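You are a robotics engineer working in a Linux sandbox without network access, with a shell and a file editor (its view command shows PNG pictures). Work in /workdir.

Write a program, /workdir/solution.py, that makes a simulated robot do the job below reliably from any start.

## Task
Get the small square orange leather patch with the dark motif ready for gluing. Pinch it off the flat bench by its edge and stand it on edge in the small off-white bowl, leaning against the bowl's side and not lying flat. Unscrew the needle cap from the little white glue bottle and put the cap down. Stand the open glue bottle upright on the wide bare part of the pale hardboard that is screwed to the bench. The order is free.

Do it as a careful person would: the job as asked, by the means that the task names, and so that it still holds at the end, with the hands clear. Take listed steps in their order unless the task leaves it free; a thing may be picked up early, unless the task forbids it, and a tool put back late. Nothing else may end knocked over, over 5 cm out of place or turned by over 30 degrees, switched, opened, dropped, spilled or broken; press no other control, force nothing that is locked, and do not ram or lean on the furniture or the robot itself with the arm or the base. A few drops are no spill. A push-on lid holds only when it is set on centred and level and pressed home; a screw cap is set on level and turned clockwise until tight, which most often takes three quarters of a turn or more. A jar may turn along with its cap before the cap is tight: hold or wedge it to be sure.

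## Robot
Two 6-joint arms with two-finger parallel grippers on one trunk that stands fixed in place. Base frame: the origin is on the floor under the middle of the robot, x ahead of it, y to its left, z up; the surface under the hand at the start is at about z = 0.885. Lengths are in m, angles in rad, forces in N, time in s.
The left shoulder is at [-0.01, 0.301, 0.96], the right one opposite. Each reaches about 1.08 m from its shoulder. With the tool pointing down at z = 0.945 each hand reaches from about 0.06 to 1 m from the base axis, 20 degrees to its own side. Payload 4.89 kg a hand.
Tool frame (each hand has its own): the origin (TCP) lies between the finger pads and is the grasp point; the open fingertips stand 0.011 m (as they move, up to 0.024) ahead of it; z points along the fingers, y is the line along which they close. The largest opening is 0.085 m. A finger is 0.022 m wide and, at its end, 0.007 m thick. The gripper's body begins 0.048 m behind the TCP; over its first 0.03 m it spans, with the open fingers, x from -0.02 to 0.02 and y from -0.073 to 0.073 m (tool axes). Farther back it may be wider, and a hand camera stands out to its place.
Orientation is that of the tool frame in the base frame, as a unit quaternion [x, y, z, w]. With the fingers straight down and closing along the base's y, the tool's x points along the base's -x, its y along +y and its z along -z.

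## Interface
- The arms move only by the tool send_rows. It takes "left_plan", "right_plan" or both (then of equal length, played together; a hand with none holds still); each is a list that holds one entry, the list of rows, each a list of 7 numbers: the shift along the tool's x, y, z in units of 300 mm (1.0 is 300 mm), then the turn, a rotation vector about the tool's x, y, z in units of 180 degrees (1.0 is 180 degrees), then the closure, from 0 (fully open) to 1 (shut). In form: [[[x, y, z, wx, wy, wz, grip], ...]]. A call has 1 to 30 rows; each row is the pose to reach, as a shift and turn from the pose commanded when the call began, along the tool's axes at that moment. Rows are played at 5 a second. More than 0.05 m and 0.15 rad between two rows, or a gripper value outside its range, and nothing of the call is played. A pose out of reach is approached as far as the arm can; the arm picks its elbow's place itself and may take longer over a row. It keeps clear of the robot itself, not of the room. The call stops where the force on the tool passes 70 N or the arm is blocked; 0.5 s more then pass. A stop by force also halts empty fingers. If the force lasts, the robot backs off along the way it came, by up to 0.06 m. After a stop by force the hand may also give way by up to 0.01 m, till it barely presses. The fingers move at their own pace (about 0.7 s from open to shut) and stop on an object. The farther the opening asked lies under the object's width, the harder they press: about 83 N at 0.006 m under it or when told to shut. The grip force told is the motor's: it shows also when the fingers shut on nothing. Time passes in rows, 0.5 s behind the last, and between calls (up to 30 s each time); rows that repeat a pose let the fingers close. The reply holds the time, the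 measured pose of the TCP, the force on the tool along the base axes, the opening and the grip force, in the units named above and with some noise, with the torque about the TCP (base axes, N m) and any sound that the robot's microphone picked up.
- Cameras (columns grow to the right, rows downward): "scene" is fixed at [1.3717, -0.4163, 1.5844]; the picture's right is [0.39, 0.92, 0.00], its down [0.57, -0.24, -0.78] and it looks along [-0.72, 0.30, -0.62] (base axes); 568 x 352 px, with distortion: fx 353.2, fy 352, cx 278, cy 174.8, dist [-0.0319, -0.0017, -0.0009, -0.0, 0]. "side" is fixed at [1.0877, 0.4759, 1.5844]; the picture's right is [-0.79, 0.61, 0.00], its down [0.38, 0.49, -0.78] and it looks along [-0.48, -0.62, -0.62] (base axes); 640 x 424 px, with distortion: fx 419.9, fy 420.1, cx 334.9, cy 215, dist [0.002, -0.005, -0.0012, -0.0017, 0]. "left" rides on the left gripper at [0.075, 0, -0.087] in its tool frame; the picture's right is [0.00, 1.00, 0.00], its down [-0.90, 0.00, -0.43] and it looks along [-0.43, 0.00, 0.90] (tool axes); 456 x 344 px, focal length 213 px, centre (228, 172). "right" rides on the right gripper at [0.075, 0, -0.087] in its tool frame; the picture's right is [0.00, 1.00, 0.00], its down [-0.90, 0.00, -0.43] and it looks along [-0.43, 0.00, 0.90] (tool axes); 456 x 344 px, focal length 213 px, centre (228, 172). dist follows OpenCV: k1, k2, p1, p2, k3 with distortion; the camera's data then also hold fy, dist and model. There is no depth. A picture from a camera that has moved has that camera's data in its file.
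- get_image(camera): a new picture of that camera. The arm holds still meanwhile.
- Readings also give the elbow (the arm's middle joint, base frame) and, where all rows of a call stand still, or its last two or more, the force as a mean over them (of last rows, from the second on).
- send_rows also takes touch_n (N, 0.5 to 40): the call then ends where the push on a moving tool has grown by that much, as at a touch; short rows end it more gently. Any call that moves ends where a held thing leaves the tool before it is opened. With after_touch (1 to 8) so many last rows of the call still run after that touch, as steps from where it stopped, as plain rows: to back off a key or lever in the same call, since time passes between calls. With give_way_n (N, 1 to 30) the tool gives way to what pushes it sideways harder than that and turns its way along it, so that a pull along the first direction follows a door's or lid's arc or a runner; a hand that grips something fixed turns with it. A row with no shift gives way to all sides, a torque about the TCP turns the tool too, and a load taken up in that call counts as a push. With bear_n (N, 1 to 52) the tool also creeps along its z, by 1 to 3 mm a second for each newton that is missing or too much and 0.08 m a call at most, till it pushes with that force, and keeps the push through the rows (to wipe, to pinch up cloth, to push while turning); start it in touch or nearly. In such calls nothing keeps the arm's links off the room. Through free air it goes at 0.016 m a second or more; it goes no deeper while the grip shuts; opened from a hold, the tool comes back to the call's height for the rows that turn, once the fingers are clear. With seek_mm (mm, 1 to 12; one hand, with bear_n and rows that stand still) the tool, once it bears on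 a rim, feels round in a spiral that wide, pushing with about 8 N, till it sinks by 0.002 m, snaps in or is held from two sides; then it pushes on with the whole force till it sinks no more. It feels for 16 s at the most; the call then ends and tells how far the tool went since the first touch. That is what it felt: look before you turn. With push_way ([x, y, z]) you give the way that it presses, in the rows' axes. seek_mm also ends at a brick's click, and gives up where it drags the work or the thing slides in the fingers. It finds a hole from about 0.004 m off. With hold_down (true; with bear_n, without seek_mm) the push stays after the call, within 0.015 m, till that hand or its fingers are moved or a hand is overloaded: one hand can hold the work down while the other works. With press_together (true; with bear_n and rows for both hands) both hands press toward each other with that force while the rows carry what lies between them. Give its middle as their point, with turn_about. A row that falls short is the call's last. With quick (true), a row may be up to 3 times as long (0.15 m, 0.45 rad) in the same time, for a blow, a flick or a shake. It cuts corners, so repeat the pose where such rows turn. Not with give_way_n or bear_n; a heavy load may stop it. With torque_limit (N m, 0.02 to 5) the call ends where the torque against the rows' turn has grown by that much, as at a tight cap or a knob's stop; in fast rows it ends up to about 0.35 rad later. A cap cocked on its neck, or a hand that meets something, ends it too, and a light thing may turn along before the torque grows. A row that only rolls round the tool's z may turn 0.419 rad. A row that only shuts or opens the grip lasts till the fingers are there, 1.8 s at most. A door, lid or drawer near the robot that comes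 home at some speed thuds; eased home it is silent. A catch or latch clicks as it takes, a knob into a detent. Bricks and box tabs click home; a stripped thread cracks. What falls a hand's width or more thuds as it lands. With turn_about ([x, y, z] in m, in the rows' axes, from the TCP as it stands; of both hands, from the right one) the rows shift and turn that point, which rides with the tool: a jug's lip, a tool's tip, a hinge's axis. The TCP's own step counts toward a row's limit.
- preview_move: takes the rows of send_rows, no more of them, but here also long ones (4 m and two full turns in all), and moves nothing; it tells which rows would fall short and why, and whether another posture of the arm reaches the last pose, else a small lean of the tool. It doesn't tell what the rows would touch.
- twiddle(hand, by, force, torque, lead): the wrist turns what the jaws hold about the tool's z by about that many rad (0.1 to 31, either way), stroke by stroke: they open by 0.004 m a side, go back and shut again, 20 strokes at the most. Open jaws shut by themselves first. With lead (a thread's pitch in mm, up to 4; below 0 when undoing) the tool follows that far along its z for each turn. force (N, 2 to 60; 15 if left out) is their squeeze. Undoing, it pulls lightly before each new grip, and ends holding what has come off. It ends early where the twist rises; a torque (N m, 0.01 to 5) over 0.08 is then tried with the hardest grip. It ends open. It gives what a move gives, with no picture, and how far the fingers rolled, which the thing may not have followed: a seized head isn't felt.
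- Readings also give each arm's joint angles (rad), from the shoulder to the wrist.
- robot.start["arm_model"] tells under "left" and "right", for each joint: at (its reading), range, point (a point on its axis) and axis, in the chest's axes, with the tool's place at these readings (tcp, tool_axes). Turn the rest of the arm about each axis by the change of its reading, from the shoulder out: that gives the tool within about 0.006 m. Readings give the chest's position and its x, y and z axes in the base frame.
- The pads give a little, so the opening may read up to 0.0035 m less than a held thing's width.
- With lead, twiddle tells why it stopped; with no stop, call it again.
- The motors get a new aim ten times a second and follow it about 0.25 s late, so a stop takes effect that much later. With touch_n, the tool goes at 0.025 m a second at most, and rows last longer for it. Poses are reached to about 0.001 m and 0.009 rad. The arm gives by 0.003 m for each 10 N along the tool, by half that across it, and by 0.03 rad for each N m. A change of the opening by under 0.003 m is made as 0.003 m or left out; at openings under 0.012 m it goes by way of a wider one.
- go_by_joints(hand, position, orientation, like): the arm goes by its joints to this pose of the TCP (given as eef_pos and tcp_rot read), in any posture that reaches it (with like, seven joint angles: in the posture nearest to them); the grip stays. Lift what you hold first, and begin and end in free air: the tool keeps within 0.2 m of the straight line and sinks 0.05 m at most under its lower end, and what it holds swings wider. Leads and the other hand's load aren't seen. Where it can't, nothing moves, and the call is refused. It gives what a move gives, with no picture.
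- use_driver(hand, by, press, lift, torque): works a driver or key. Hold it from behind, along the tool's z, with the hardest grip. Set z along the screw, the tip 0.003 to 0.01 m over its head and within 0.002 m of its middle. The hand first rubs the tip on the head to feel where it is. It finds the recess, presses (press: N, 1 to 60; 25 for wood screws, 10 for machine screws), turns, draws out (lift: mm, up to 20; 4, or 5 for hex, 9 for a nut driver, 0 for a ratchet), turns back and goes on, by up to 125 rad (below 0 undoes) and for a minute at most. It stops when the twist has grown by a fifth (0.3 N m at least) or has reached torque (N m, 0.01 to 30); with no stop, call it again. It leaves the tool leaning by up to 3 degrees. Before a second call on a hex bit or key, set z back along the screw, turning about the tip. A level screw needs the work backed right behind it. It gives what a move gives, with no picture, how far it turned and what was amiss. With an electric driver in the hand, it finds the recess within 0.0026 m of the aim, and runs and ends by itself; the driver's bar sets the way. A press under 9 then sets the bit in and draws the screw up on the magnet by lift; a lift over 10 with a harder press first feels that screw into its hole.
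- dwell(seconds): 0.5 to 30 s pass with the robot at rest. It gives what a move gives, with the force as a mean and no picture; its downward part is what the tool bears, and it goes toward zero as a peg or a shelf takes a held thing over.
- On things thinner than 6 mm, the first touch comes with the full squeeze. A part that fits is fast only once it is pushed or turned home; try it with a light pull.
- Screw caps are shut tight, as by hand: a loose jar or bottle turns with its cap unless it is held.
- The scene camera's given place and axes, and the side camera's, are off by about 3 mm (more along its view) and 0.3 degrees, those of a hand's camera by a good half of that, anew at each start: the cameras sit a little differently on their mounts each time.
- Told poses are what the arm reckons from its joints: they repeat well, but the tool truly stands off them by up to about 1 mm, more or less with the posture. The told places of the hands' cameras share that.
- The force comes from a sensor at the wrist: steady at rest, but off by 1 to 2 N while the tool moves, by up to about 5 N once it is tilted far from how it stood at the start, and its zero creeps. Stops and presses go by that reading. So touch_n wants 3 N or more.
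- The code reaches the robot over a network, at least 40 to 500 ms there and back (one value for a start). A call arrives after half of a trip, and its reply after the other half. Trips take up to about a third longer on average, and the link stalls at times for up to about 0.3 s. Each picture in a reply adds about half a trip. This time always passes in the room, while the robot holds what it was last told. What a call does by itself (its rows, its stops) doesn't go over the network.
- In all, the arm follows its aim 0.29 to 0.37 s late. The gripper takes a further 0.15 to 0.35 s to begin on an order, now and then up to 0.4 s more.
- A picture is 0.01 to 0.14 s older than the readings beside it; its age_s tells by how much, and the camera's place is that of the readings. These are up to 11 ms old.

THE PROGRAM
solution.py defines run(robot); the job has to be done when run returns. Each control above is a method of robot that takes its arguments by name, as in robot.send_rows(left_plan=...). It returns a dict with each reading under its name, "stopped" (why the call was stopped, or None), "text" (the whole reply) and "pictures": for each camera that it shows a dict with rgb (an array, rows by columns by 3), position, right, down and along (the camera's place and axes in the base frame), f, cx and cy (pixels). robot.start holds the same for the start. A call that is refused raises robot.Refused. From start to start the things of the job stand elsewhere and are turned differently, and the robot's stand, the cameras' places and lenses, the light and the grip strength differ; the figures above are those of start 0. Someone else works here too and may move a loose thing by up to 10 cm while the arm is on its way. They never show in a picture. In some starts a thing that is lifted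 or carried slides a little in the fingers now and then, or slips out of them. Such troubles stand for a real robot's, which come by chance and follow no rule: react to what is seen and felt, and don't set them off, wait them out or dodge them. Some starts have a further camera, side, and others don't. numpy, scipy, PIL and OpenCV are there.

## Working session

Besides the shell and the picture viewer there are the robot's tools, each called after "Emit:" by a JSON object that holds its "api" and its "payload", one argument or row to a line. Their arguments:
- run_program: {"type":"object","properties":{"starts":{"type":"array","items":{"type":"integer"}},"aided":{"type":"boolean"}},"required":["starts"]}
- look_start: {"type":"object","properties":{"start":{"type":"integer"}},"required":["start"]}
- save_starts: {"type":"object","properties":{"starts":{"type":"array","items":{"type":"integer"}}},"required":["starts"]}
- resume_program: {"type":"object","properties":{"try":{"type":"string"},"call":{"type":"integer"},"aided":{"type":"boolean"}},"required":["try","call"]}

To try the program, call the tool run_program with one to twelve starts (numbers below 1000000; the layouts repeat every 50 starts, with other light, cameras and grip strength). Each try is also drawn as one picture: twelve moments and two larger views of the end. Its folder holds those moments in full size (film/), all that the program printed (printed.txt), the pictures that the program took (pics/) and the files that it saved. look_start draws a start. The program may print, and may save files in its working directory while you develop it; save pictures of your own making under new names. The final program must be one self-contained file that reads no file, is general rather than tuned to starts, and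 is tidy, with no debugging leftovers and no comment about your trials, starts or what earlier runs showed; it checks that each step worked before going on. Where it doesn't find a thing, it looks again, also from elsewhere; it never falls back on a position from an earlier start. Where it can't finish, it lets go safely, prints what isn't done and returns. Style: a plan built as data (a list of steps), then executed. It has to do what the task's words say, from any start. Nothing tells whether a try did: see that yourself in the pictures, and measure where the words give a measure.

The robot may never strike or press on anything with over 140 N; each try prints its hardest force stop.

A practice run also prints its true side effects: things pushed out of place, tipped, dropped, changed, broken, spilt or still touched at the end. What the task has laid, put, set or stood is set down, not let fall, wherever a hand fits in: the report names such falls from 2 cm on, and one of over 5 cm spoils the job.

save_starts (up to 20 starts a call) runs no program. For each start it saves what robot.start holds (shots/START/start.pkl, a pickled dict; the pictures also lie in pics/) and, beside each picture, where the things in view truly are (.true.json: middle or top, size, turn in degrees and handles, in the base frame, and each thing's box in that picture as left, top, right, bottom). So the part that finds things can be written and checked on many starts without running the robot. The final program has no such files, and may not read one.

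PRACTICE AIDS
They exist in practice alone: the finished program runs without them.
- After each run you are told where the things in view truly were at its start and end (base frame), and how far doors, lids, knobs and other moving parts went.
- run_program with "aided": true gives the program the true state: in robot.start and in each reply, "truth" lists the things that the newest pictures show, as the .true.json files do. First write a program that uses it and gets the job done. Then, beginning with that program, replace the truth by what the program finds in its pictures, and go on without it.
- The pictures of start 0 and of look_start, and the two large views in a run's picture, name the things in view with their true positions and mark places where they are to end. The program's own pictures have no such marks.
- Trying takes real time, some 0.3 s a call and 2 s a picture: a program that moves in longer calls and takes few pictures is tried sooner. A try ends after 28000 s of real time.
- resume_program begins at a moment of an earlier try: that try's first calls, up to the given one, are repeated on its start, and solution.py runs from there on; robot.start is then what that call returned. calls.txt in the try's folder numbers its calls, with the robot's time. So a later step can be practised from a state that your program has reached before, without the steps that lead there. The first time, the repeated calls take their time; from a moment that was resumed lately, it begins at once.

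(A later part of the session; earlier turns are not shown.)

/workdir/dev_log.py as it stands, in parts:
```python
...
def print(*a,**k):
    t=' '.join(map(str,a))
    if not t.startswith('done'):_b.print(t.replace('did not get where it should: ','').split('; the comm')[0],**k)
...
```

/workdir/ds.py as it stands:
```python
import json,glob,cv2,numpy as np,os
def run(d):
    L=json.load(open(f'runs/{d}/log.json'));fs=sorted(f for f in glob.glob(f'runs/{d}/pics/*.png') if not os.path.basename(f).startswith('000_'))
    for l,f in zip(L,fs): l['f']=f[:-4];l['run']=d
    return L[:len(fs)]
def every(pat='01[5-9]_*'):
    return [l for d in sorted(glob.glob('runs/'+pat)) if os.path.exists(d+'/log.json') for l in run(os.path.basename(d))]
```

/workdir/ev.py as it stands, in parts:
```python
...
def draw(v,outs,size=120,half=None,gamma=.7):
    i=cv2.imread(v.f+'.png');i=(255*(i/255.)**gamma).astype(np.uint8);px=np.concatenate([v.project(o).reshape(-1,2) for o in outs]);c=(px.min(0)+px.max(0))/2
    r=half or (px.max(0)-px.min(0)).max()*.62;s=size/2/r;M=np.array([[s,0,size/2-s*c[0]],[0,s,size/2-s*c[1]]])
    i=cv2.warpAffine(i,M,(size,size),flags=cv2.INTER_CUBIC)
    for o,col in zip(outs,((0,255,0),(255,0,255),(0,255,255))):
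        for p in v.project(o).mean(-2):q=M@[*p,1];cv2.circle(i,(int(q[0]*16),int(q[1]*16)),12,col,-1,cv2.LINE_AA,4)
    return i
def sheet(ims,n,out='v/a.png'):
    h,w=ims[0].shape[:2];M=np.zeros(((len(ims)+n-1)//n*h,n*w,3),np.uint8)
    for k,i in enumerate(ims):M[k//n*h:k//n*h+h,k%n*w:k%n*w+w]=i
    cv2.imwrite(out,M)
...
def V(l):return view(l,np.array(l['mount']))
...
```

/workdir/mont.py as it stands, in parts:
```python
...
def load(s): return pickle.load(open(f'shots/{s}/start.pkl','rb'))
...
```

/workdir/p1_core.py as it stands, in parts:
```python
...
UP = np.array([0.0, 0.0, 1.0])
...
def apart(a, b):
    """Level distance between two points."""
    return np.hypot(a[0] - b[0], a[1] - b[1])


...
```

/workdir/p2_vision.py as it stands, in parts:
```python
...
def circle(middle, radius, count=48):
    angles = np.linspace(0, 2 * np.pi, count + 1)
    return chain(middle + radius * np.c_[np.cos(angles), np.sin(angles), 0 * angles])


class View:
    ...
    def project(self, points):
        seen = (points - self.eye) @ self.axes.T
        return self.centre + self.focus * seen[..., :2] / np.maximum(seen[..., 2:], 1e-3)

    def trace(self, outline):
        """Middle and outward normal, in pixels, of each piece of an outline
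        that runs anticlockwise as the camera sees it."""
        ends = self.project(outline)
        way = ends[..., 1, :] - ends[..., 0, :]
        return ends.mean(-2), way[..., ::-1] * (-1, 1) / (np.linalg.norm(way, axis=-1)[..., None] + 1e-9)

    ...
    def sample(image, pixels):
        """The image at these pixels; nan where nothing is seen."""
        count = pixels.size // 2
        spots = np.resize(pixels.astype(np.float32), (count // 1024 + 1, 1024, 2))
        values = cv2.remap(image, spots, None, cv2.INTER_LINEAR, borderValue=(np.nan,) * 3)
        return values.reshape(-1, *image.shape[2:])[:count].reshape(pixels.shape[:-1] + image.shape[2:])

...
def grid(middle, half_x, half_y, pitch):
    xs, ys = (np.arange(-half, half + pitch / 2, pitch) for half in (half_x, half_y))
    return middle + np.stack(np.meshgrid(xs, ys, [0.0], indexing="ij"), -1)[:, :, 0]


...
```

Emit:
{"api": "run_program", "payload": {
  "starts": [7,18,32,23,21,26,27,28,31,33,36,39],
  "aided": true
}}

```text
start 7: the program ran to its end; ended at 342 s after 167 calls; force stops 0; side effects: none; picture: runs/037_start7/film.png
truly, at the start (base frame, m): square leather patch middle [0.352, 0.118, 0.886], turned 2.0 degrees; dye dish middle [0.381, -0.46, 0.903], turned -108.0 degrees; glue bottle middle [0.888, 0.141, 0.923], turned -90.0 degrees; bare hardboard top [0.66, -0.375, 0.888], turned -90.0 degrees; rounded leather panel middle [0.646, 0.242, 0.896], turned -85.0 degrees; leather pocket strip middle [0.653, 0.084, 0.89], turned -86.0 degrees; leather pocket strip middle [0.656, 0.075, 0.892], turned -90.0 degrees; rounded leather panel middle [0.636, 0.256, 0.893], turned -86.0 degrees; rounded leather panel middle [0.63, 0.263, 0.891], turned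 -89.0 degrees; rounded leather panel middle [0.647, 0.247, 0.894], turned -83.0 degrees; leather pocket strip middle [0.665, 0.063, 0.894], turned -98.0 degrees; leather pocket strip middle [0.667, 0.062, 0.895], turned -98.0 degrees; camouflage wallet blank middle [0.678, -0.104, 0.892], turned -104.0 degrees; lever punch ram middle [0.66, -0.625, 1.066], slid to -0.0 (shut 0.0, open 0.036); rosette tooling stamp middle [0.625, -0.506, 0.893], turned -90.0 degrees; grid mat middle [0.729, 0.05, 0.889], turned -90.0 degrees
truly, at the end (base frame, m): square leather patch middle [0.377, -0.488, 0.913], turned -173.0 degrees; dye dish middle [0.38, -0.464, 0.903], turned -108.0 degrees; glue bottle middle [0.59, -0.343, 0.921], turned -128.0 degrees; bare hardboard top [0.66, -0.375, 0.888], turned -90.0 degrees; lever punch ram middle [0.66, -0.625, 1.066], slid to -0.0 (shut 0.0, open 0.036); lever punch lever middle [0.688, -0.679, 1.221], turned to -0.0 degrees (shut 0.0, open 90.0); rosette tooling stamp middle [0.625, -0.506, 0.893], turned -90.0 degrees; rotary tool middle [0.626, 0.397, 0.9], turned -6.0 degrees; needle cap middle [0.669, -0.339, 0.908], turned -128.0 degrees; rounded leather panel middle [0.63, 0.263, 0.891], turned -89.0 degrees; rounded leather panel middle [0.636, 0.256, 0.893], turned -86.0 degrees; rounded leather panel middle [0.647, 0.247, 0.894], turned -83.0 degrees; rounded leather panel middle [0.646, 0.242, 0.896], turned -85.0 degrees; sanding drum middle [0.726, 0.385, 0.9], turned to 0.0 degrees (shut 0.0, open 360.0)
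truly, parts that move: lever punch ram slides from 0 (shut) to 36 (open) mm: -0 at the start, -0 to -0 on the way, -0 at the end; sanding drum turns from 0 (shut) to 360 (open) degrees: 0 at the start, 0 to 0 on the way, 0 at the end; lever punch lever turns from 0 (shut) to 90 (open) degrees: -0 at the start, -0 to -0 on the way, -0 at the end; gauge lift key slides from 0 (shut) to 16 (open) mm: -0 at the start, -0 to -0 on the way, -0 at the end
lean 76 76 lean 76 76

start 18: the program ran to its end; ended at 344 s after 166 calls; force stops 0; side effects: none; picture: runs/037_start18/film.png
truly, at the start (base frame, m): square leather patch middle [0.388, -0.013, 0.886], turned 16.0 degrees; dye dish middle [0.378, -0.506, 0.903], turned 41.0 degrees; glue bottle middle [0.938, 0.091, 0.923], turned -90.0 degrees; bare hardboard top [0.71, -0.425, 0.888], turned -90.0 degrees; leather pocket strip middle [0.703, 0.034, 0.89], turned -86.0 degrees; leather pocket strip middle [0.706, 0.025, 0.892], turned -90.0 degrees; rosette tooling stamp middle [0.675, -0.556, 0.893], turned -90.0 degrees; leather pocket strip middle [0.715, 0.013, 0.894], turned -98.0 degrees; rounded leather panel middle [0.695, 0.192, 0.896], turned -85.0 degrees; leather pocket strip middle [0.717, 0.013, 0.895], turned -98.0 degrees; rounded leather panel middle [0.686, 0.206, 0.893], turned -86.0 degrees; rounded leather panel middle [0.68, 0.213, 0.891], turned -89.0 degrees; rounded leather panel middle [0.697, 0.197, 0.894], turned -83.0 degrees; lever punch ram middle [0.71, -0.675, 1.066], slid to -0.0 (shut 0.0, open 0.036); camouflage wallet blank middle [0.728, -0.154, 0.892], turned -104.0 degrees; grid mat middle [0.779, 0.0, 0.889], turned -90.0 degrees
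truly, at the end (base frame, m): square leather patch middle [0.374, -0.531, 0.913], turned -173.0 degrees; dye dish middle [0.378, -0.507, 0.903], turned 41.0 degrees; glue bottle middle [0.638, -0.392, 0.921], turned -128.0 degrees; bare hardboard top [0.71, -0.425, 0.888], turned -90.0 degrees; lever punch ram middle [0.71, -0.675, 1.066], slid to -0.0 (shut 0.0, open 0.036); rosette tooling stamp middle [0.675, -0.556, 0.893], turned -90.0 degrees; rotary tool middle [0.676, 0.347, 0.9], turned -6.0 degrees; lever punch lever middle [0.738, -0.729, 1.221], turned to -0.0 degrees (shut 0.0, open 90.0); needle cap middle [0.718, -0.389, 0.908], turned -127.0 degrees
truly, parts that move: lever punch ram slides from 0 (shut) to 36 (open) mm: -0 at the start, -0 to -0 on the way, -0 at the end; lever punch lever turns from 0 (shut) to 90 (open) degrees: -0 at the start, -0 to -0 on the way, -0 at the end; sanding drum turns from 0 (shut) to 360 (open) degrees: 0 at the start, 0 to 0 on the way, 0 at the end
lean 76 76 lean 76 76

start 32: the program ran to its end; ended at 372 s after 188 calls; force stops 0; side effects: none; picture: runs/037_start32/film.png
truly, at the start (base frame, m): square leather patch middle [0.285, 0.179, 0.886], turned 69.0 degrees; dye dish middle [0.316, -0.436, 0.903], turned -128.0 degrees; glue bottle middle [0.888, 0.141, 0.923], turned -90.0 degrees; bare hardboard top [0.66, -0.375, 0.888], turned -90.0 degrees; rounded leather panel middle [0.645, 0.242, 0.896], turned -85.0 degrees; rounded leather panel middle [0.636, 0.256, 0.893], turned -86.0 degrees; rounded leather panel middle [0.647, 0.247, 0.894], turned -83.0 degrees; rounded leather panel middle [0.63, 0.263, 0.891], turned -89.0 degrees; leather pocket strip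 middle [0.653, 0.084, 0.89], turned -86.0 degrees; leather pocket strip middle [0.656, 0.075, 0.892], turned -90.0 degrees; leather pocket strip middle [0.667, 0.063, 0.895], turned -98.0 degrees; leather pocket strip middle [0.665, 0.063, 0.894], turned -98.0 degrees; rotary tool switch middle [0.591, 0.401, 0.918], slid to 0.0 (shut 0.0, open 0.007); rotary tool middle [0.626, 0.397, 0.9], turned -6.0 degrees; grid mat middle [0.729, 0.05, 0.889], turned -90.0 degrees; sanding drum middle [0.726, 0.386, 0.9], turned to 0.0 degrees (shut 0.0, open 360.0)
truly, at the end (base frame, m): square leather patch middle [0.296, -0.453, 0.912], turned -30.0 degrees; dye dish middle [0.314, -0.438, 0.903], turned -128.0 degrees; glue bottle middle [0.587, -0.336, 0.921], turned -97.0 degrees; bare hardboard top [0.66, -0.375, 0.888], turned -90.0 degrees; lever punch ram middle [0.66, -0.625, 1.066], slid to -0.0 (shut 0.0, open 0.036); lever punch lever middle [0.688, -0.679, 1.221], turned to -0.0 degrees (shut 0.0, open 90.0); rosette tooling stamp middle [0.625, -0.506, 0.893], turned -90.0 degrees; rotary tool middle [0.626, 0.397, 0.9], turned -6.0 degrees; needle cap middle [0.665, -0.336, 0.908], turned -87.0 degrees; rounded leather panel middle [0.63, 0.263, 0.891], turned -89.0 degrees; rounded leather panel middle [0.636, 0.256, 0.893], turned -86.0 degrees; rounded leather panel middle [0.647, 0.247, 0.894], turned -83.0 degrees; rounded leather panel middle [0.645, 0.242, 0.896], turned -85.0 degrees; sanding drum middle [0.726, 0.386, 0.9], turned to 0.0 degrees (shut 0.0, open 360.0)
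truly, parts that move: rotary tool switch slides from 0 (shut) to 7 (open) mm: 0 at the start, 0 to 0 on the way, 0 at the end; sanding drum turns from 0 (shut) to 360 (open) degrees: 0 at the start, 0 to 0 on the way, 0 at the end; lever punch ram slides from 0 (shut) to 36 (open) mm: -0 at the start, -0 to -0 on the way, -0 at the end; lever punch lever turns from 0 (shut) to 90 (open) degrees: -0 at the start, -0 to -0 on the way, -0 at the end
lean 74 74 lean 73 74

start 23: the program ran to its end; ended at 319 s after 170 calls; force stops 0; side effects: none; picture: runs/037_start23/film.png
truly, at the start (base frame, m): square leather patch middle [0.28, 0.017, 0.886], turned -92.0 degrees; dye dish middle [0.341, -0.476, 0.903], turned -175.0 degrees; glue bottle middle [0.938, 0.091, 0.923], turned -90.0 degrees; bare hardboard top [0.71, -0.425, 0.888], turned -90.0 degrees; rosette tooling stamp middle [0.675, -0.556, 0.893], turned -90.0 degrees; rounded leather panel middle [0.695, 0.192, 0.896], turned -85.0 degrees; rounded leather panel middle [0.68, 0.213, 0.891], turned -89.0 degrees; rounded leather panel middle [0.686, 0.206, 0.893], turned -86.0 degrees; lever punch ram middle [0.71, -0.675, 1.066], slid to -0.0 (shut 0.0, open 0.036); rounded leather panel middle [0.697, 0.197, 0.894], turned -83.0 degrees; leather pocket strip middle [0.703, 0.034, 0.89], turned -86.0 degrees; leather pocket strip middle [0.706, 0.025, 0.892], turned -90.0 degrees; leather pocket strip middle [0.715, 0.013, 0.894], turned -98.0 degrees; leather pocket strip middle [0.717, 0.012, 0.895], turned -98.0 degrees; camouflage wallet blank middle [0.728, -0.154, 0.892], turned -104.0 degrees; rotary tool middle [0.676, 0.347, 0.9], turned -6.0 degrees
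truly, at the end (base frame, m): square leather patch middle [0.327, -0.5, 0.913], turned 166.0 degrees; dye dish middle [0.339, -0.479, 0.903], turned -176.0 degrees; glue bottle middle [0.639, -0.391, 0.921], turned -89.0 degrees; bare hardboard top [0.71, -0.425, 0.888], turned -90.0 degrees; lever punch ram middle [0.71, -0.675, 1.066], slid to -0.0 (shut 0.0, open 0.036); rosette tooling stamp middle [0.675, -0.556, 0.893], turned -90.0 degrees; rotary tool middle [0.676, 0.347, 0.9], turned -6.0 degrees; lever punch lever middle [0.738, -0.729, 1.221], turned to -0.0 degrees (shut 0.0, open 90.0); needle cap middle [0.719, -0.389, 0.908], turned -127.0 degrees
truly, parts that move: lever punch ram slides from 0 (shut) to 36 (open) mm: -0 at the start, -0 to -0 on the way, -0 at the end; lever punch lever turns from 0 (shut) to 90 (open) degrees: -0 at the start, -0 to -0 on the way, -0 at the end; sanding drum turns from 0 (shut) to 360 (open) degrees: 0 at the start, 0 to 0 on the way, 0 at the end
lean 76 77 lean 77 77

start 21: the program ran to its end; ended at 434 s after 206 calls; force stops 0; side effects: none; picture: runs/037_start21/film.png
truly, at the start (base frame, m): square leather patch middle [0.398, 0.197, 0.886], turned 56.0 degrees; dye dish middle [0.323, -0.406, 0.903], turned 88.0 degrees; glue bottle middle [0.938, 0.191, 0.923], turned -90.0 degrees; bare hardboard top [0.71, -0.325, 0.888], turned -90.0 degrees; rounded leather panel middle [0.695, 0.292, 0.896], turned -85.0 degrees; rounded leather panel middle [0.68, 0.313, 0.891], turned -89.0 degrees; rounded leather panel middle [0.686, 0.306, 0.893], turned -86.0 degrees; rounded leather panel middle [0.697, 0.297, 0.894], turned -83.0 degrees; leather pocket strip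 middle [0.703, 0.134, 0.89], turned -86.0 degrees; rosette tooling stamp middle [0.675, -0.456, 0.893], turned -90.0 degrees; leather pocket strip middle [0.706, 0.125, 0.892], turned -90.0 degrees; leather pocket strip middle [0.715, 0.113, 0.894], turned -98.0 degrees; leather pocket strip middle [0.717, 0.113, 0.895], turned -98.0 degrees; lever punch ram middle [0.71, -0.575, 1.066], slid to -0.0 (shut 0.0, open 0.036); rotary tool middle [0.676, 0.447, 0.9], turned -6.0 degrees; grid mat middle [0.779, 0.1, 0.889], turned -90.0 degrees
truly, at the end (base frame, m): square leather patch middle [0.301, -0.424, 0.912], turned -29.0 degrees; dye dish middle [0.32, -0.409, 0.903], turned 86.0 degrees; glue bottle middle [0.638, -0.29, 0.921], turned -129.0 degrees; bare hardboard top [0.71, -0.325, 0.888], turned -90.0 degrees; lever punch ram middle [0.71, -0.575, 1.066], slid to -0.0 (shut 0.0, open 0.036); lever punch lever middle [0.738, -0.629, 1.221], turned to -0.0 degrees (shut 0.0, open 90.0); rosette tooling stamp middle [0.675, -0.456, 0.893], turned -90.0 degrees; rotary tool middle [0.676, 0.447, 0.9], turned -6.0 degrees; rounded leather panel middle [0.68, 0.313, 0.891], turned -89.0 degrees; rounded leather panel middle [0.686, 0.306, 0.893], turned -86.0 degrees
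truly, parts that move: lever punch ram slides from 0 (shut) to 36 (open) mm: -0 at the start, -0 to -0 on the way, -0 at the end; lever punch lever turns from 0 (shut) to 90 (open) degrees: -0 at the start, -0 to -0 on the way, -0 at the end; sanding drum turns from 0 (shut) to 360 (open) degrees: 0 at the start, 0 to 0 on the way, 0 at the end; rotary tool switch slides from 0 (shut) to 7 (open) mm: 0 at the start, 0 to 0 on the way, 0 at the end
stand_bottle: the bottle has slipped in the hand
lean 73 73 lean 73 73

start 26: the program ran to its end; ended at 330 s after 172 calls; force stops 0; side effects: none; picture: runs/037_start26/film.png
truly, at the start (base frame, m): square leather patch middle [0.466, 0.083, 0.886], turned -104.0 degrees; dye dish middle [0.329, -0.332, 0.903], turned 129.0 degrees; glue bottle middle [0.938, 0.241, 0.923], turned -90.0 degrees; bare hardboard top [0.71, -0.275, 0.888], turned -90.0 degrees; leather pocket strip middle [0.703, 0.184, 0.89], turned -86.0 degrees; leather pocket strip middle [0.706, 0.175, 0.892], turned -90.0 degrees; rounded leather panel middle [0.695, 0.342, 0.896], turned -85.0 degrees; leather pocket strip middle [0.715, 0.163, 0.894], turned -98.0 degrees; leather pocket strip middle [0.717, 0.163, 0.895], turned -98.0 degrees; rounded leather panel middle [0.686, 0.356, 0.893], turned -86.0 degrees; rounded leather panel middle [0.68, 0.363, 0.891], turned -89.0 degrees; rounded leather panel middle [0.697, 0.347, 0.894], turned -83.0 degrees; lever punch ram middle [0.71, -0.525, 1.066], slid to -0.0 (shut 0.0, open 0.036); rosette tooling stamp middle [0.675, -0.406, 0.893], turned -90.0 degrees; rotary tool switch middle [0.641, 0.501, 0.918], slid to 0.0 (shut 0.0, open 0.007); grid mat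 middle [0.779, 0.15, 0.889], turned -90.0 degrees
truly, at the end (base frame, m): square leather patch middle [0.325, -0.358, 0.913], turned -173.0 degrees; dye dish middle [0.329, -0.334, 0.903], turned 128.0 degrees; glue bottle middle [0.64, -0.244, 0.921], turned -127.0 degrees; bare hardboard top [0.71, -0.275, 0.888], turned -90.0 degrees; lever punch ram middle [0.71, -0.525, 1.066], slid to -0.0 (shut 0.0, open 0.036); lever punch lever middle [0.738, -0.579, 1.221], turned to -0.0 degrees (shut 0.0, open 90.0); rotary tool middle [0.676, 0.497, 0.9], turned -6.0 degrees; rosette tooling stamp middle [0.675, -0.406, 0.893], turned -90.0 degrees; gauge lift key middle [0.647, -0.745, 1.003], slid to -0.0 (shut 0.0, open 0.016); rounded leather panel middle [0.68, 0.363, 0.891], turned -89.0 degrees; rounded leather panel middle [0.686, 0.356, 0.893], turned -86.0 degrees; rounded leather panel middle [0.695, 0.342, 0.896], turned -85.0 degrees; rounded leather panel middle [0.697, 0.347, 0.894], turned -83.0 degrees
truly, parts that move: lever punch ram slides from 0 (shut) to 36 (open) mm: -0 at the start, -0 to -0 on the way, -0 at the end; rotary tool switch slides from 0 (shut) to 7 (open) mm: 0 at the start, 0 to 0 on the way, 0 at the end; lever punch lever turns from 0 (shut) to 90 (open) degrees: -0 at the start, -0 to -0 on the way, -0 at the end; gauge lift key slides from 0 (shut) to 16 (open) mm: -0 at the start, -0 to -0 on the way, -0 at the end; sanding drum turns from 0 (shut) to 360 (open) degrees: 0 at the start, 0 to 0 on the way, 0 at the end
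lean 76 77 lean 76 77

start 27: the program ran to its end; ended at 325 s after 164 calls; force stops 0; side effects: none; picture: runs/037_start27/film.png
truly, at the start (base frame, m): square leather patch middle [0.401, -0.09, 0.886], turned -179.0 degrees; dye dish middle [0.512, -0.374, 0.903], turned 111.0 degrees; glue bottle middle [0.988, 0.091, 0.923], turned -90.0 degrees; bare hardboard top [0.76, -0.425, 0.888], turned -90.0 degrees; rounded leather panel middle [0.73, 0.213, 0.891], turned -89.0 degrees; rounded leather panel middle [0.736, 0.206, 0.893], turned -86.0 degrees; rounded leather panel middle [0.745, 0.192, 0.896], turned -85.0 degrees; rounded leather panel middle [0.747, 0.197, 0.894], turned -83.0 degrees; leather pocket strip middle [0.753, 0.034, 0.89], turned -86.0 degrees; leather pocket strip middle [0.756, 0.025, 0.892], turned -90.0 degrees; leather pocket strip middle [0.765, 0.013, 0.894], turned -98.0 degrees; leather pocket strip middle [0.767, 0.012, 0.895], turned -98.0 degrees
truly, at the end (base frame, m): square leather patch middle [0.539, -0.374, 0.912], turned 111.0 degrees; dye dish middle [0.515, -0.374, 0.903], turned 112.0 degrees; glue bottle middle [0.691, -0.393, 0.921], turned -128.0 degrees; bare hardboard top [0.76, -0.425, 0.888], turned -90.0 degrees; lever punch ram middle [0.76, -0.675, 1.066], slid to -0.0 (shut 0.0, open 0.036)
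truly, parts that move: lever punch ram slides from 0 (shut) to 36 (open) mm: -0 at the start, -0 to -0 on the way, -0 at the end; lever punch lever turns from 0 (shut) to 90 (open) degrees: -0 at the start, -0 to -0 on the way, -0 at the end; sanding drum turns from 0 (shut) to 360 (open) degrees: 0 at the start, 0 to 0 on the way, 0 at the end
lean 74 73 lean 74 73

start 28: the program ran to its end; ended at 324 s after 166 calls; force stops 0; side effects: none; picture: runs/037_start28/film.png
truly, at the start (base frame, m): square leather patch middle [0.464, -0.15, 0.886], turned 4.0 degrees; dye dish middle [0.457, -0.338, 0.903], turned 105.0 degrees; glue bottle middle [0.988, 0.141, 0.923], turned -90.0 degrees; bare hardboard top [0.76, -0.375, 0.888], turned -90.0 degrees; rounded leather panel middle [0.746, 0.242, 0.896], turned -85.0 degrees; rounded leather panel middle [0.73, 0.263, 0.891], turned -89.0 degrees; rounded leather panel middle [0.736, 0.256, 0.893], turned -86.0 degrees; rounded leather panel middle [0.747, 0.247, 0.894], turned -83.0 degrees; leather pocket strip middle [0.753, 0.084, 0.89], turned -86.0 degrees; leather pocket strip middle [0.756, 0.075, 0.892], turned -90.0 degrees; leather pocket strip middle [0.765, 0.063, 0.894], turned -98.0 degrees; leather pocket strip middle [0.767, 0.062, 0.895], turned -98.0 degrees; lever punch ram middle [0.76, -0.625, 1.066], slid to -0.0 (shut 0.0, open 0.036); rotary tool middle [0.726, 0.397, 0.9], turned -6.0 degrees; lever punch lever middle [0.788, -0.679, 1.221], turned to -0.0 degrees (shut 0.0, open 90.0); rosette tooling stamp middle [0.725, -0.506, 0.893], turned -90.0 degrees
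truly, at the end (base frame, m): square leather patch middle [0.483, -0.338, 0.913], turned -73.0 degrees; dye dish middle [0.459, -0.339, 0.903], turned 107.0 degrees; glue bottle middle [0.69, -0.344, 0.921], turned -128.0 degrees; bare hardboard top [0.76, -0.375, 0.888], turned -90.0 degrees; lever punch ram middle [0.76, -0.625, 1.066], slid to -0.0 (shut 0.0, open 0.036); lever punch lever middle [0.788, -0.679, 1.221], turned to -0.0 degrees (shut 0.0, open 90.0)
truly, parts that move: lever punch ram slides from 0 (shut) to 36 (open) mm: -0 at the start, -0 to -0 on the way, -0 at the end; lever punch lever turns from 0 (shut) to 90 (open) degrees: -0 at the start, -0 to -0 on the way, -0 at the end; sanding drum turns from 0 (shut) to 360 (open) degrees: 0 at the start, 0 to 0 on the way, 0 at the end
lean 76 76 lean 76 76

start 31: the program ran to its end; ended at 560 s after 286 calls; force stops 0; side effects: none; picture: runs/037_start31/film.png
truly, at the start (base frame, m): square leather patch middle [0.43, 0.144, 0.886], turned -114.0 degrees; dye dish middle [0.346, -0.34, 0.903], turned 160.0 degrees; glue bottle middle [0.938, 0.191, 0.923], turned -90.0 degrees; bare hardboard top [0.71, -0.325, 0.888], turned -90.0 degrees; rosette tooling stamp middle [0.675, -0.456, 0.893], turned -90.0 degrees; leather pocket strip middle [0.703, 0.134, 0.89], turned -86.0 degrees; leather pocket strip middle [0.706, 0.125, 0.892], turned -90.0 degrees; lever punch ram middle [0.71, -0.575, 1.066], slid to -0.0 (shut 0.0, open 0.036); leather pocket strip middle [0.715, 0.113, 0.894], turned -98.0 degrees; leather pocket strip middle [0.717, 0.112, 0.895], turned -98.0 degrees; camouflage wallet blank middle [0.728, -0.054, 0.892], turned -104.0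 degrees; rounded leather panel middle [0.696, 0.292, 0.896], turned -85.0 degrees; rounded leather panel middle [0.686, 0.306, 0.893], turned -86.0 degrees; rounded leather panel middle [0.68, 0.313, 0.891], turned -89.0 degrees; rounded leather panel middle [0.697, 0.297, 0.894], turned -83.0 degrees; grid mat middle [0.779, 0.1, 0.889], turned -90.0 degrees
truly, at the end (base frame, m): square leather patch middle [0.342, -0.366, 0.913], turned -176.0 degrees; dye dish middle [0.345, -0.342, 0.903], turned 161.0 degrees; glue bottle middle [0.638, -0.291, 0.921], turned -130.0 degrees; bare hardboard top [0.71, -0.325, 0.888], turned -90.0 degrees; lever punch ram middle [0.71, -0.575, 1.066], slid to -0.0 (shut 0.0, open 0.036); lever punch lever middle [0.738, -0.629, 1.221], turned to -0.0 degrees (shut 0.0, open 90.0); rotary tool middle [0.676, 0.447, 0.9], turned -6.0 degrees; rosette tooling stamp middle [0.675, -0.456, 0.893], turned -90.0 degrees; rounded leather panel middle [0.68, 0.313, 0.891], turned -89.0 degrees; rounded leather panel middle [0.686, 0.306, 0.893], turned -86.0 degrees
truly, parts that move: lever punch ram slides from 0 (shut) to 36 (open) mm: -0 at the start, -0 to -0 on the way, -0 at the end; lever punch lever turns from 0 (shut) to 90 (open) degrees: -0 at the start, -0 to -0 on the way, -0 at the end; sanding drum turns from 0 (shut) to 360 (open) degrees: 0 at the start, 0 to 0 on the way, 0 at the end; rotary tool switch slides from 0 (shut) to 7 (open) mm: 0 at the start, 0 to 0 on the way, 0 at the end
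lean 77 78 unscrew_cap: the hands do not hold the cap and the bottle
unscrew_cap: the hands do not hold the cap and the bottle
unscrew_cap: the hands do not hold the cap and the bottle
lean 78 78

start 33: the program ran to its end; ended at 380 s after 172 calls; force stops 0; side effects: none; picture: runs/037_start33/film.png
truly, at the start (base frame, m): square leather patch middle [0.285, 0.153, 0.886], turned -180.0 degrees; dye dish middle [0.441, -0.127, 0.903], turned -137.0 degrees; glue bottle middle [0.938, 0.191, 0.923], turned -90.0 degrees; bare hardboard top [0.71, -0.325, 0.888], turned -90.0 degrees; rotary tool switch middle [0.641, 0.451, 0.918], slid to 0.0 (shut 0.0, open 0.007); rounded leather panel middle [0.68, 0.313, 0.891], turned -89.0 degrees; rounded leather panel middle [0.686, 0.306, 0.893], turned -86.0 degrees; rounded leather panel middle [0.695, 0.292, 0.896], turned -85.0 degrees; rounded leather panel middle [0.697, 0.297, 0.894], turned -83.0 degrees; rotary tool middle [0.676, 0.447, 0.9], turned -6.0 degrees; sanding drum middle [0.776, 0.436, 0.9], turned to 0.0 degrees (shut 0.0, open 360.0); leather pocket strip middle [0.703, 0.134, 0.89], turned -86.0 degrees; camouflage wallet blank middle [0.728, -0.054, 0.892], turned -104.0 degrees; leather pocket strip middle [0.706, 0.125, 0.892], turned -90.0 degrees; leather pocket strip middle [0.715, 0.113, 0.894], turned -98.0 degrees; leather pocket strip middle [0.717, 0.113, 0.895], turned -98.0 degrees
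truly, at the end (base frame, m): square leather patch middle [0.462, -0.145, 0.912], turned 70.0 degrees; dye dish middle [0.444, -0.129, 0.903], turned -136.0 degrees; glue bottle middle [0.638, -0.293, 0.921], turned -128.0 degrees; bare hardboard top [0.71, -0.325, 0.888], turned -90.0 degrees; lever punch ram middle [0.71, -0.575, 1.066], slid to -0.0 (shut 0.0, open 0.036); lever punch lever middle [0.738, -0.629, 1.221], turned to -0.0 degrees (shut 0.0, open 90.0); rotary tool middle [0.676, 0.447, 0.9], turned -6.0 degrees; rosette tooling stamp middle [0.675, -0.456, 0.893], turned -90.0 degrees; rounded leather panel middle [0.68, 0.313, 0.891], turned -89.0 degrees; rounded leather panel middle [0.686, 0.306, 0.893], turned -86.0 degrees
truly, parts that move: rotary tool switch slides from 0 (shut) to 7 (open) mm: 0 at the start, 0 to 0 on the way, 0 at the end; sanding drum turns from 0 (shut) to 360 (open) degrees: 0 at the start, 0 to 0 on the way, 0 at the end; lever punch ram slides from 0 (shut) to 36 (open) mm: -0 at the start, -0 to -0 on the way, -0 at the end; lever punch lever turns from 0 (shut) to 90 (open) degrees: -0 at the start, -0 to -0 on the way, -0 at the end
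lean 75 74 lean 75 74

start 36: the program ran to its end; ended at 438 s after 207 calls; force stops 0; side effects: none; picture: runs/037_start36/film.png
truly, at the start (base frame, m): square leather patch middle [0.468, -0.15, 0.886], turned -59.0 degrees; dye dish middle [0.35, -0.364, 0.903], turned 56.0 degrees; glue bottle middle [0.988, 0.141, 0.923], turned -90.0 degrees; bare hardboard top [0.76, -0.375, 0.888], turned -90.0 degrees; leather pocket strip middle [0.753, 0.084, 0.89], turned -86.0 degrees; leather pocket strip middle [0.756, 0.075, 0.892], turned -90.0 degrees; leather pocket strip middle [0.765, 0.063, 0.894], turned -98.0 degrees; leather pocket strip middle [0.767, 0.062, 0.895], turned -98.0 degrees; rounded leather panel middle [0.746, 0.242, 0.896], turned -85.0 degrees; rounded leather panel middle [0.736, 0.256, 0.893], turned -86.0 degrees; rounded leather panel middle [0.73, 0.263, 0.891], turned -89.0 degrees; rounded leather panel middle [0.747, 0.247, 0.894], turned -83.0 degrees; lever punch ram middle [0.76, -0.625, 1.066], slid to -0.0 (shut 0.0, open 0.036); rotary tool switch middle [0.691, 0.401, 0.918], slid to 0.0 (shut 0.0, open 0.007); grid mat middle [0.829, 0.05, 0.889], turned -90.0 degrees; lever punch lever middle [0.788, -0.679, 1.221], turned to -0.0 degrees (shut 0.0, open 90.0)
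truly, at the end (base frame, m): square leather patch middle [0.345, -0.392, 0.913], turned -178.0 degrees; dye dish middle [0.349, -0.368, 0.903], turned 57.0 degrees; glue bottle middle [0.691, -0.346, 0.921], turned -129.0 degrees; bare hardboard top [0.76, -0.375, 0.888], turned -90.0 degrees; lever punch ram middle [0.76, -0.625, 1.066], slid to -0.0 (shut 0.0, open 0.036); lever punch lever middle [0.788, -0.679, 1.221], turned to -0.0 degrees (shut 0.0, open 90.0)
truly, parts that move: lever punch ram slides from 0 (shut) to 36 (open) mm: -0 at the start, -0 to -0 on the way, -0 at the end; rotary tool switch slides from 0 (shut) to 7 (open) mm: 0 at the start, 0 to 0 on the way, 0 at the end; lever punch lever turns from 0 (shut) to 90 (open) degrees: -0 at the start, -0 to -0 on the way, -0 at the end; sanding drum turns from 0 (shut) to 360 (open) degrees: 0 at the start, 0 to 0 on the way, 0 at the end
unscrew_cap: the hands do not hold the cap and the bottle
lean 79 79 lean 79 79

start 39: the program ran to its end; ended at 361 s after 172 calls; force stops 0; side effects: none; picture: runs/037_start39/film.png
truly, at the start (base frame, m): square leather patch middle [0.45, 0.077, 0.886], turned 107.0 degrees; dye dish middle [0.302, -0.015, 0.903], turned 145.0 degrees; glue bottle middle [0.938, 0.191, 0.923], turned -90.0 degrees; bare hardboard top [0.71, -0.325, 0.888], turned -90.0 degrees; rounded leather panel middle [0.68, 0.313, 0.891], turned -89.0 degrees; rounded leather panel middle [0.686, 0.306, 0.893], turned -86.0 degrees; rounded leather panel middle [0.695, 0.292, 0.896], turned -85.0 degrees; rounded leather panel middle [0.697, 0.297, 0.894], turned -83.0 degrees; rotary tool middle [0.676, 0.447, 0.9], turned -6.0 degrees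; leather pocket strip middle [0.703, 0.134, 0.89], turned -86.0 degrees; leather pocket strip middle [0.706, 0.125, 0.892], turned -90.0 degrees; leather pocket strip middle [0.715, 0.113, 0.894], turned -98.0 degrees; leather pocket strip middle [0.717, 0.113, 0.895], turned -98.0 degrees; sanding drum middle [0.776, 0.436, 0.9], turned to 0.0 degrees (shut 0.0, open 360.0)
truly, at the end (base frame, m): square leather patch middle [0.323, -0.033, 0.912], turned 71.0 degrees; dye dish middle [0.305, -0.018, 0.903], turned 147.0 degrees; glue bottle middle [0.641, -0.292, 0.921], turned -128.0 degrees; bare hardboard top [0.71, -0.325, 0.888], turned -90.0 degrees; lever punch ram middle [0.71, -0.575, 1.066], slid to -0.0 (shut 0.0, open 0.036); lever punch lever middle [0.738, -0.629, 1.221], turned to -0.0 degrees (shut 0.0, open 90.0); rotary tool middle [0.676, 0.447, 0.9], turned -6.0 degrees; rosette tooling stamp middle [0.675, -0.456, 0.893], turned -90.0 degrees; rounded leather panel middle [0.68, 0.313, 0.891], turned -89.0 degrees; rounded leather panel middle [0.686, 0.306, 0.893], turned -86.0 degrees
truly, parts that move: sanding drum turns from 0 (shut) to 360 (open) degrees: 0 at the start, 0 to 0 on the way, 0 at the end; lever punch ram slides from 0 (shut) to 36 (open) mm: -0 at the start, -0 to -0 on the way, -0 at the end; lever punch lever turns from 0 (shut) to 90 (open) degrees: -0 at the start, -0 to -0 on the way, -0 at the end
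lean 75 74 lean 74 74
```

```bash
cd /workdir && cat mv.py; cat runs/037_start31/printed.txt; python3 - <<'P'
from ev import *
for r in('037_start31','037_start36','037_start21'):
    print(r)
    for l in every(r):
        for f in l['found']:
            if f[0]=='mouth_is_open':print(round(l['t']),l['f'][-9:],f[1],'cap' ,l['truth'].get('needle cap',{}).get('centre'),l['truth']['glue bottle']['centre'],np.round(f[2],4))
M=json.load(open('runs/037_start36/moves.json'))
for m in M:
    if m[1] in('unscrew_cap',):print(*m[:1],*m[2:])
P
```

```text
import json,sys
M=json.load(open(f'runs/{sys.argv[1]}/moves.json'));a=int(sys.argv[2]);b=int(sys.argv[3])
for k,m in enumerate(M):
    if a<=m[0]<=b:print(k,m[0],m[1],m[3],m[4],(m[5] or '').replace('stopped in ','')[:70],m[6],m[7],m[8],m[9])
lean 77 78 unscrew_cap: the hands do not hold the cap and the bottle
unscrew_cap: the hands do not hold the cap and the bottle
unscrew_cap: the hands do not hold the cap and the bottle
lean 78 78 037_start31
100 072_right False cap [0.639, -0.29, 0.966] [0.638, -0.292, 0.921] [ 0.6 -0.3  0.9]
247 158_right True cap [0.718, -0.287, 0.908] [0.638, -0.291, 0.921] [ 0.6 -0.3  0.9]
316 200_right True cap [0.718, -0.287, 0.908] [0.638, -0.291, 0.921] [ 0.6 -0.3  0.9]
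318 202_right False cap [0.718, -0.287, 0.908] [0.638, -0.291, 0.921] [ 0.6 -0.3  0.9]
394 244_right False cap [0.718, -0.287, 0.908] [0.638, -0.291, 0.921] [ 0.6 -0.3  0.9]
472 285_right False cap [0.718, -0.287, 0.908] [0.638, -0.291, 0.921] [ 0.6 -0.3  0.9]
549 326_right True cap [0.718, -0.287, 0.908] [0.638, -0.291, 0.921] [ 0.6 -0.3  0.9]
037_start36
113 075_right False cap [0.694, -0.343, 0.966] [0.693, -0.344, 0.921] [ 0.7 -0.3  0.9]
277 161_right False cap [0.772, -0.341, 0.908] [0.691, -0.345, 0.921] [ 0.7 -0.3  0.9]
362 205_right True cap [0.772, -0.341, 0.908] [0.691, -0.346, 0.921] [ 0.7 -0.3  0.9]
424 241_right True cap [0.772, -0.341, 0.908] [0.691, -0.346, 0.921] [ 0.7 -0.3  0.9]
426 243_right True cap [0.772, -0.341, 0.908] [0.691, -0.346, 0.921] [ 0.7 -0.3  0.9]
037_start21
180 114_right False cap [0.638, -0.288, 0.966] [0.637, -0.289, 0.921] [ 0.6 -0.3  0.9]
343 196_right True cap [0.717, -0.287, 0.908] [0.638, -0.29, 0.921] [ 0.6 -0.3  0.9]
418 238_right True cap [0.717, -0.287, 0.908] [0.638, -0.29, 0.921] [ 0.6 -0.3  0.9]
420 240_right True cap [0.717, -0.287, 0.908] [0.638, -0.29, 0.921] [ 0.6 -0.3  0.9]
160.2 878 r 1 None [0.4, -0.4594, 1.1994] 0.028 0.2 [-0.2, 0.7, -0.1]
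163.3 879 r 11 None [0.5459, -0.4023, 1.1495] 0.0284 0.1 [-0.6, 0.3, 0.2]
166.6 879 r 12 None [0.69, -0.3429, 1.0996] 0.0284 0.1 [-0.6, 0.0, -0.3]
168.2 879 r 3 None [0.6906, -0.344, 1.0229] 0.0284 0.0 [-0.5, 0.2, -0.5]
172.1 880 r 15 None [0.6908, -0.344, 0.9713] 0.0284 0.1 [-0.7, 0.3, -0.2]
174.2 884 r 1 None [0.6908, -0.344, 0.9714] 0.0184 48.3 [-0.5, 0.3, 0.0]
175.7 884 r 3 None [0.6908, -0.344, 0.9714] 0.0184 48.8 [-0.6, 0.4, -0.1]
179.4 887 r 14 None [0.6905, -0.3442, 0.9724] 0.0184 48.6 [-2.6, -1.0, 2.1]
181.1 889 r 4 None [0.6901, -0.3445, 0.975] 0.0184 48.3 [-0.9, -0.2, -4.6]
182.5 894 r 2 None [0.6905, -0.344, 0.9723] 0.0184 48.6 [-2.2, -0.4, 0.5]
184.0 895 r 1 None [0.6906, -0.3442, 0.9712] 0.0284 0.1 [-0.1, 0.5, -1.0]
187.7 896 r 14 None [0.6905, -0.3439, 0.9712] 0.0284 0.0 [-0.3, 0.5, -0.2]
190.0 884 r 1 None [0.6909, -0.344, 0.9715] 0.0184 48.9 [0.6, -0.3, 0.1]
191.6 884 r 3 None [0.6909, -0.344, 0.9715] 0.0184 48.5 [0.5, -0.1, -0.2]
195.3 887 r 14 None [0.6906, -0.3446, 0.9725] 0.0184 48.0 [-1.5, 0.0, -0.3]
196.9 889 r 4 None [0.6902, -0.3446, 0.9759] 0.0184 48.4 [-0.7, 0.3, -6.0]
198.2 894 r 2 None [0.6905, -0.3447, 0.9724] 0.0184 48.4 [-0.8, 0.3, -0.1]
199.5 895 r 1 None [0.6905, -0.3446, 0.9724] 0.0284 0.2 [-0.4, 0.5, 0.5]
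203.3 896 r 14 None [0.6904, -0.3445, 0.9723] 0.0284 0.1 [-0.8, 0.1, 0.1]
205.6 884 r 1 None [0.691, -0.3444, 0.9723] 0.0184 48.4 [0.4, 0.8, -0.1]
207.1 884 r 3 None [0.6911, -0.3444, 0.9723] 0.0184 48.7 [0.2, 0.8, 0.0]
210.8 887 r 14 None [0.6908, -0.3448, 0.9731] 0.0184 48.3 [-0.9, -0.1, -0.1]
212.6 889 r 4 None [0.6907, -0.3446, 0.9764] 0.0184 49.0 [-0.8, 0.1, -5.4]
213.8 894 r 2 None [0.6908, -0.3446, 0.9731] 0.0184 48.5 [-0.5, 0.0, -0.3]
215.5 895 r 1 None [0.6909, -0.3446, 0.9731] 0.0284 0.0 [0.2, 0.1, 0.1]
219.2 896 r 14 None [0.6909, -0.3447, 0.9729] 0.0284 0.0 [-0.7, 0.3, -0.5]
221.5 884 r 1 None [0.6911, -0.3446, 0.973] 0.0184 48.9 [-0.2, 0.3, -0.2]
223.0 884 r 3 None [0.6911, -0.3446, 0.973] 0.0184 48.3 [-0.1, 0.3, -0.1]
226.7 887 r 14 None [0.6908, -0.3445, 0.974] 0.0184 48.7 [-0.3, -0.1, -0.3]
228.3 889 r 4 None [0.6906, -0.3445, 0.9768] 0.0184 49.0 [-0.3, 0.0, -5.5]
229.6 894 r 2 None [0.6909, -0.3447, 0.9739] 0.0184 48.2 [-0.6, 0.0, -0.8]
231.1 895 r 1 None [0.6906, -0.3439, 0.9742] 0.0284 0.0 [-0.3, 0.1, -0.9]
234.8 896 r 14 None [0.6907, -0.3442, 0.974] 0.0284 0.0 [-0.1, 0.1, -1.0]
237.2 884 r 1 None [0.6903, -0.3442, 0.9743] 0.0196 51.4 [-0.1, 1.6, 2.3]
238.7 884 r 3 None [0.6903, -0.3442, 0.9743] 0.0196 50.9 [-0.3, 1.5, 2.4]
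242.4 887 r 14 None [0.6905, -0.3443, 0.975] 0.0196 49.8 [-1.2, -0.1, 1.8]
244.1 889 r 4 None [0.6906, -0.3443, 0.9788] 0.0196 49.5 [-0.7, -0.3, -0.2]
246.4 890 r 7 None [0.6906, -0.3444, 0.99] 0.0196 49.7 [-0.9, 0.7, -0.6]
323.1 878 r 1 None [0.4003, -0.4601, 1.2002] 0.0268 0.0 [-0.2, 0.0, -0.9]
326.2 879 r 11 None [0.5454, -0.402, 1.1508] 0.0268 0.1 [-0.4, 0.3, -1.1]
329.5 879 r 12 None [0.69, -0.3449, 1.0998] 0.0268 0.0 [-0.8, -0.2, -0.7]
331.0 879 r 3 None [0.6902, -0.3443, 1.0234] 0.0268 0.0 [-0.4, 0.1, 0.2]
334.9 880 r 15 None [0.6895, -0.3447, 0.971] 0.0268 0.0 [-0.6, 0.6, -0.2]
336.4 884 r 1 None [0.6897, -0.3448, 0.9712] 0.0128 0.6 [0.8, 0.6, -0.4]
337.9 884 r 3 None [0.6897, -0.3448, 0.9712] 0.0128 1.1 [0.9, 0.6, -0.5]
```

```bash
cd /workdir && cat > h3.py <<'P'
from ev import *
import warnings;warnings.simplefilter('ignore')
rows=[]
for l in every('03[047]_*'):
    for f in l['found']:
        if f[0]=='mouth_is_open':
            cap=l['truth'].get('needle cap',{}).get('centre');b=l['truth']['glue bottle']['centre']
            on=cap is not None and cap[2]>.95;v=V(l);foot=np.array(f[2])
            mouth = v.sample(v.blue, v.project(grid(foot + UP * 0.066, 0.005, 0.005, 0.001)))
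            shoulder = v.sample(v.blue, v.trace(circle(foot + UP * 0.052, 0.012))[0])
            rows.append((on,np.nanmedian(shoulder) - np.nanpercentile(mouth, 15),v,foot,l,apart(foot,b)))
if __name__=='__main__':
  for on in(1,0):print(on,np.sort([r[1] for r in rows if r[0]==on]).round(2).tolist())
  print('foot err',np.percentile([r[5]*1e3 for r in rows],[50,90,99,100]))
  S=sorted([r for r in rows if not r[0]],key=lambda r:r[1]);C=sorted([r for r in rows if r[0]],key=lambda r:-r[1])
  sheet([draw(r[2],[circle(r[3]+UP*.066,.007,12),circle(r[3]+UP*.052,.012,12),circle(r[3],.015,12)],150,32,1) for r in S[:10]+S[-6:]+C[:4]+C[-4:]],8)
P
python3 h3.py
```

```text
1 [0.0, 0.0, 0.009999999776482582, 0.009999999776482582, 0.009999999776482582, 0.009999999776482582, 0.009999999776482582, 0.019999999552965164, 0.019999999552965164, 0.019999999552965164, 0.019999999552965164, 0.019999999552965164, 0.019999999552965164, 0.019999999552965164, 0.029999999329447746, 0.029999999329447746, 0.029999999329447746, 0.029999999329447746, 0.029999999329447746, 0.029999999329447746, 0.029999999329447746, 0.029999999329447746, 0.03999999910593033, 0.03999999910593033, 0.03999999910593033, 0.03999999910593033, 0.03999999910593033, 0.03999999910593033, 0.05000000074505806, 0.05000000074505806, 0.07000000029802322]
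0 [-0.0, -0.0, 0.0, 0.0, 0.009999999776482582, 0.009999999776482582, 0.009999999776482582, 0.019999999552965164, 0.019999999552965164, 0.6700000166893005, 0.6700000166893005, 0.6800000071525574, 0.6899999976158142, 0.6899999976158142, 0.6899999976158142, 0.7099999785423279, 0.7099999785423279, 0.7200000286102295, 0.7300000190734863, 0.7300000190734863, 0.7400000095367432, 0.7400000095367432, 0.7400000095367432, 0.75, 0.75, 0.75, 0.75, 0.75, 0.75, 0.7599999904632568, 0.7599999904632568, 0.7599999904632568, 0.7599999904632568, 0.7599999904632568, 0.7599999904632568, 0.7699999809265137, 0.7699999809265137, 0.7699999809265137, 0.7799999713897705, 0.7799999713897705, 0.7900000214576721, 0.7900000214576721, 0.7900000214576721, 0.7900000214576721, 0.7900000214576721, 0.7900000214576721, 0.800000011920929, 0.800000011920929, 0.800000011920929, 0.800000011920929, 0.800000011920929, 0.8100000023841858, 0.8100000023841858, 0.8100000023841858, 0.8100000023841858, 0.8100000023841858, 0.8100000023841858, 0.8199999928474426, 0.8199999928474426, 0.8299999833106995, 0.8299999833106995, 0.8299999833106995, 0.8299999833106995, 0.8399999737739563, 0.8399999737739563, 0.8399999737739563, 0.8399999737739563, 0.8399999737739563, 0.8500000238418579, 0.8500000238418579, 0.8500000238418579, 0.8500000238418579, 0.8500000238418579, 0.8600000143051147, 0.8600000143051147, 0.8600000143051147, 0.8700000047683716, 0.8700000047683716, 0.8700000047683716, 0.8700000047683716, 0.8700000047683716, 0.8799999952316284, 0.8799999952316284, 0.8799999952316284, 0.8899999856948853, 0.8899999856948853, 0.8899999856948853, 0.8899999856948853, 0.8999999761581421, 0.8999999761581421, 0.8999999761581421, 0.9200000166893005, 0.9200000166893005, 0.9200000166893005, 0.9300000071525574, 0.9300000071525574, 0.9399999976158142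, 0.949999988079071, 0.9700000286102295, 0.9700000286102295, 0.9700000286102295, 0.9900000095367432, 0.9900000095367432, 1.0299999713897705, 1.0700000524520874, 1.1399999856948853]
foot err [ 2.5  4.1 18.  18.7]
```

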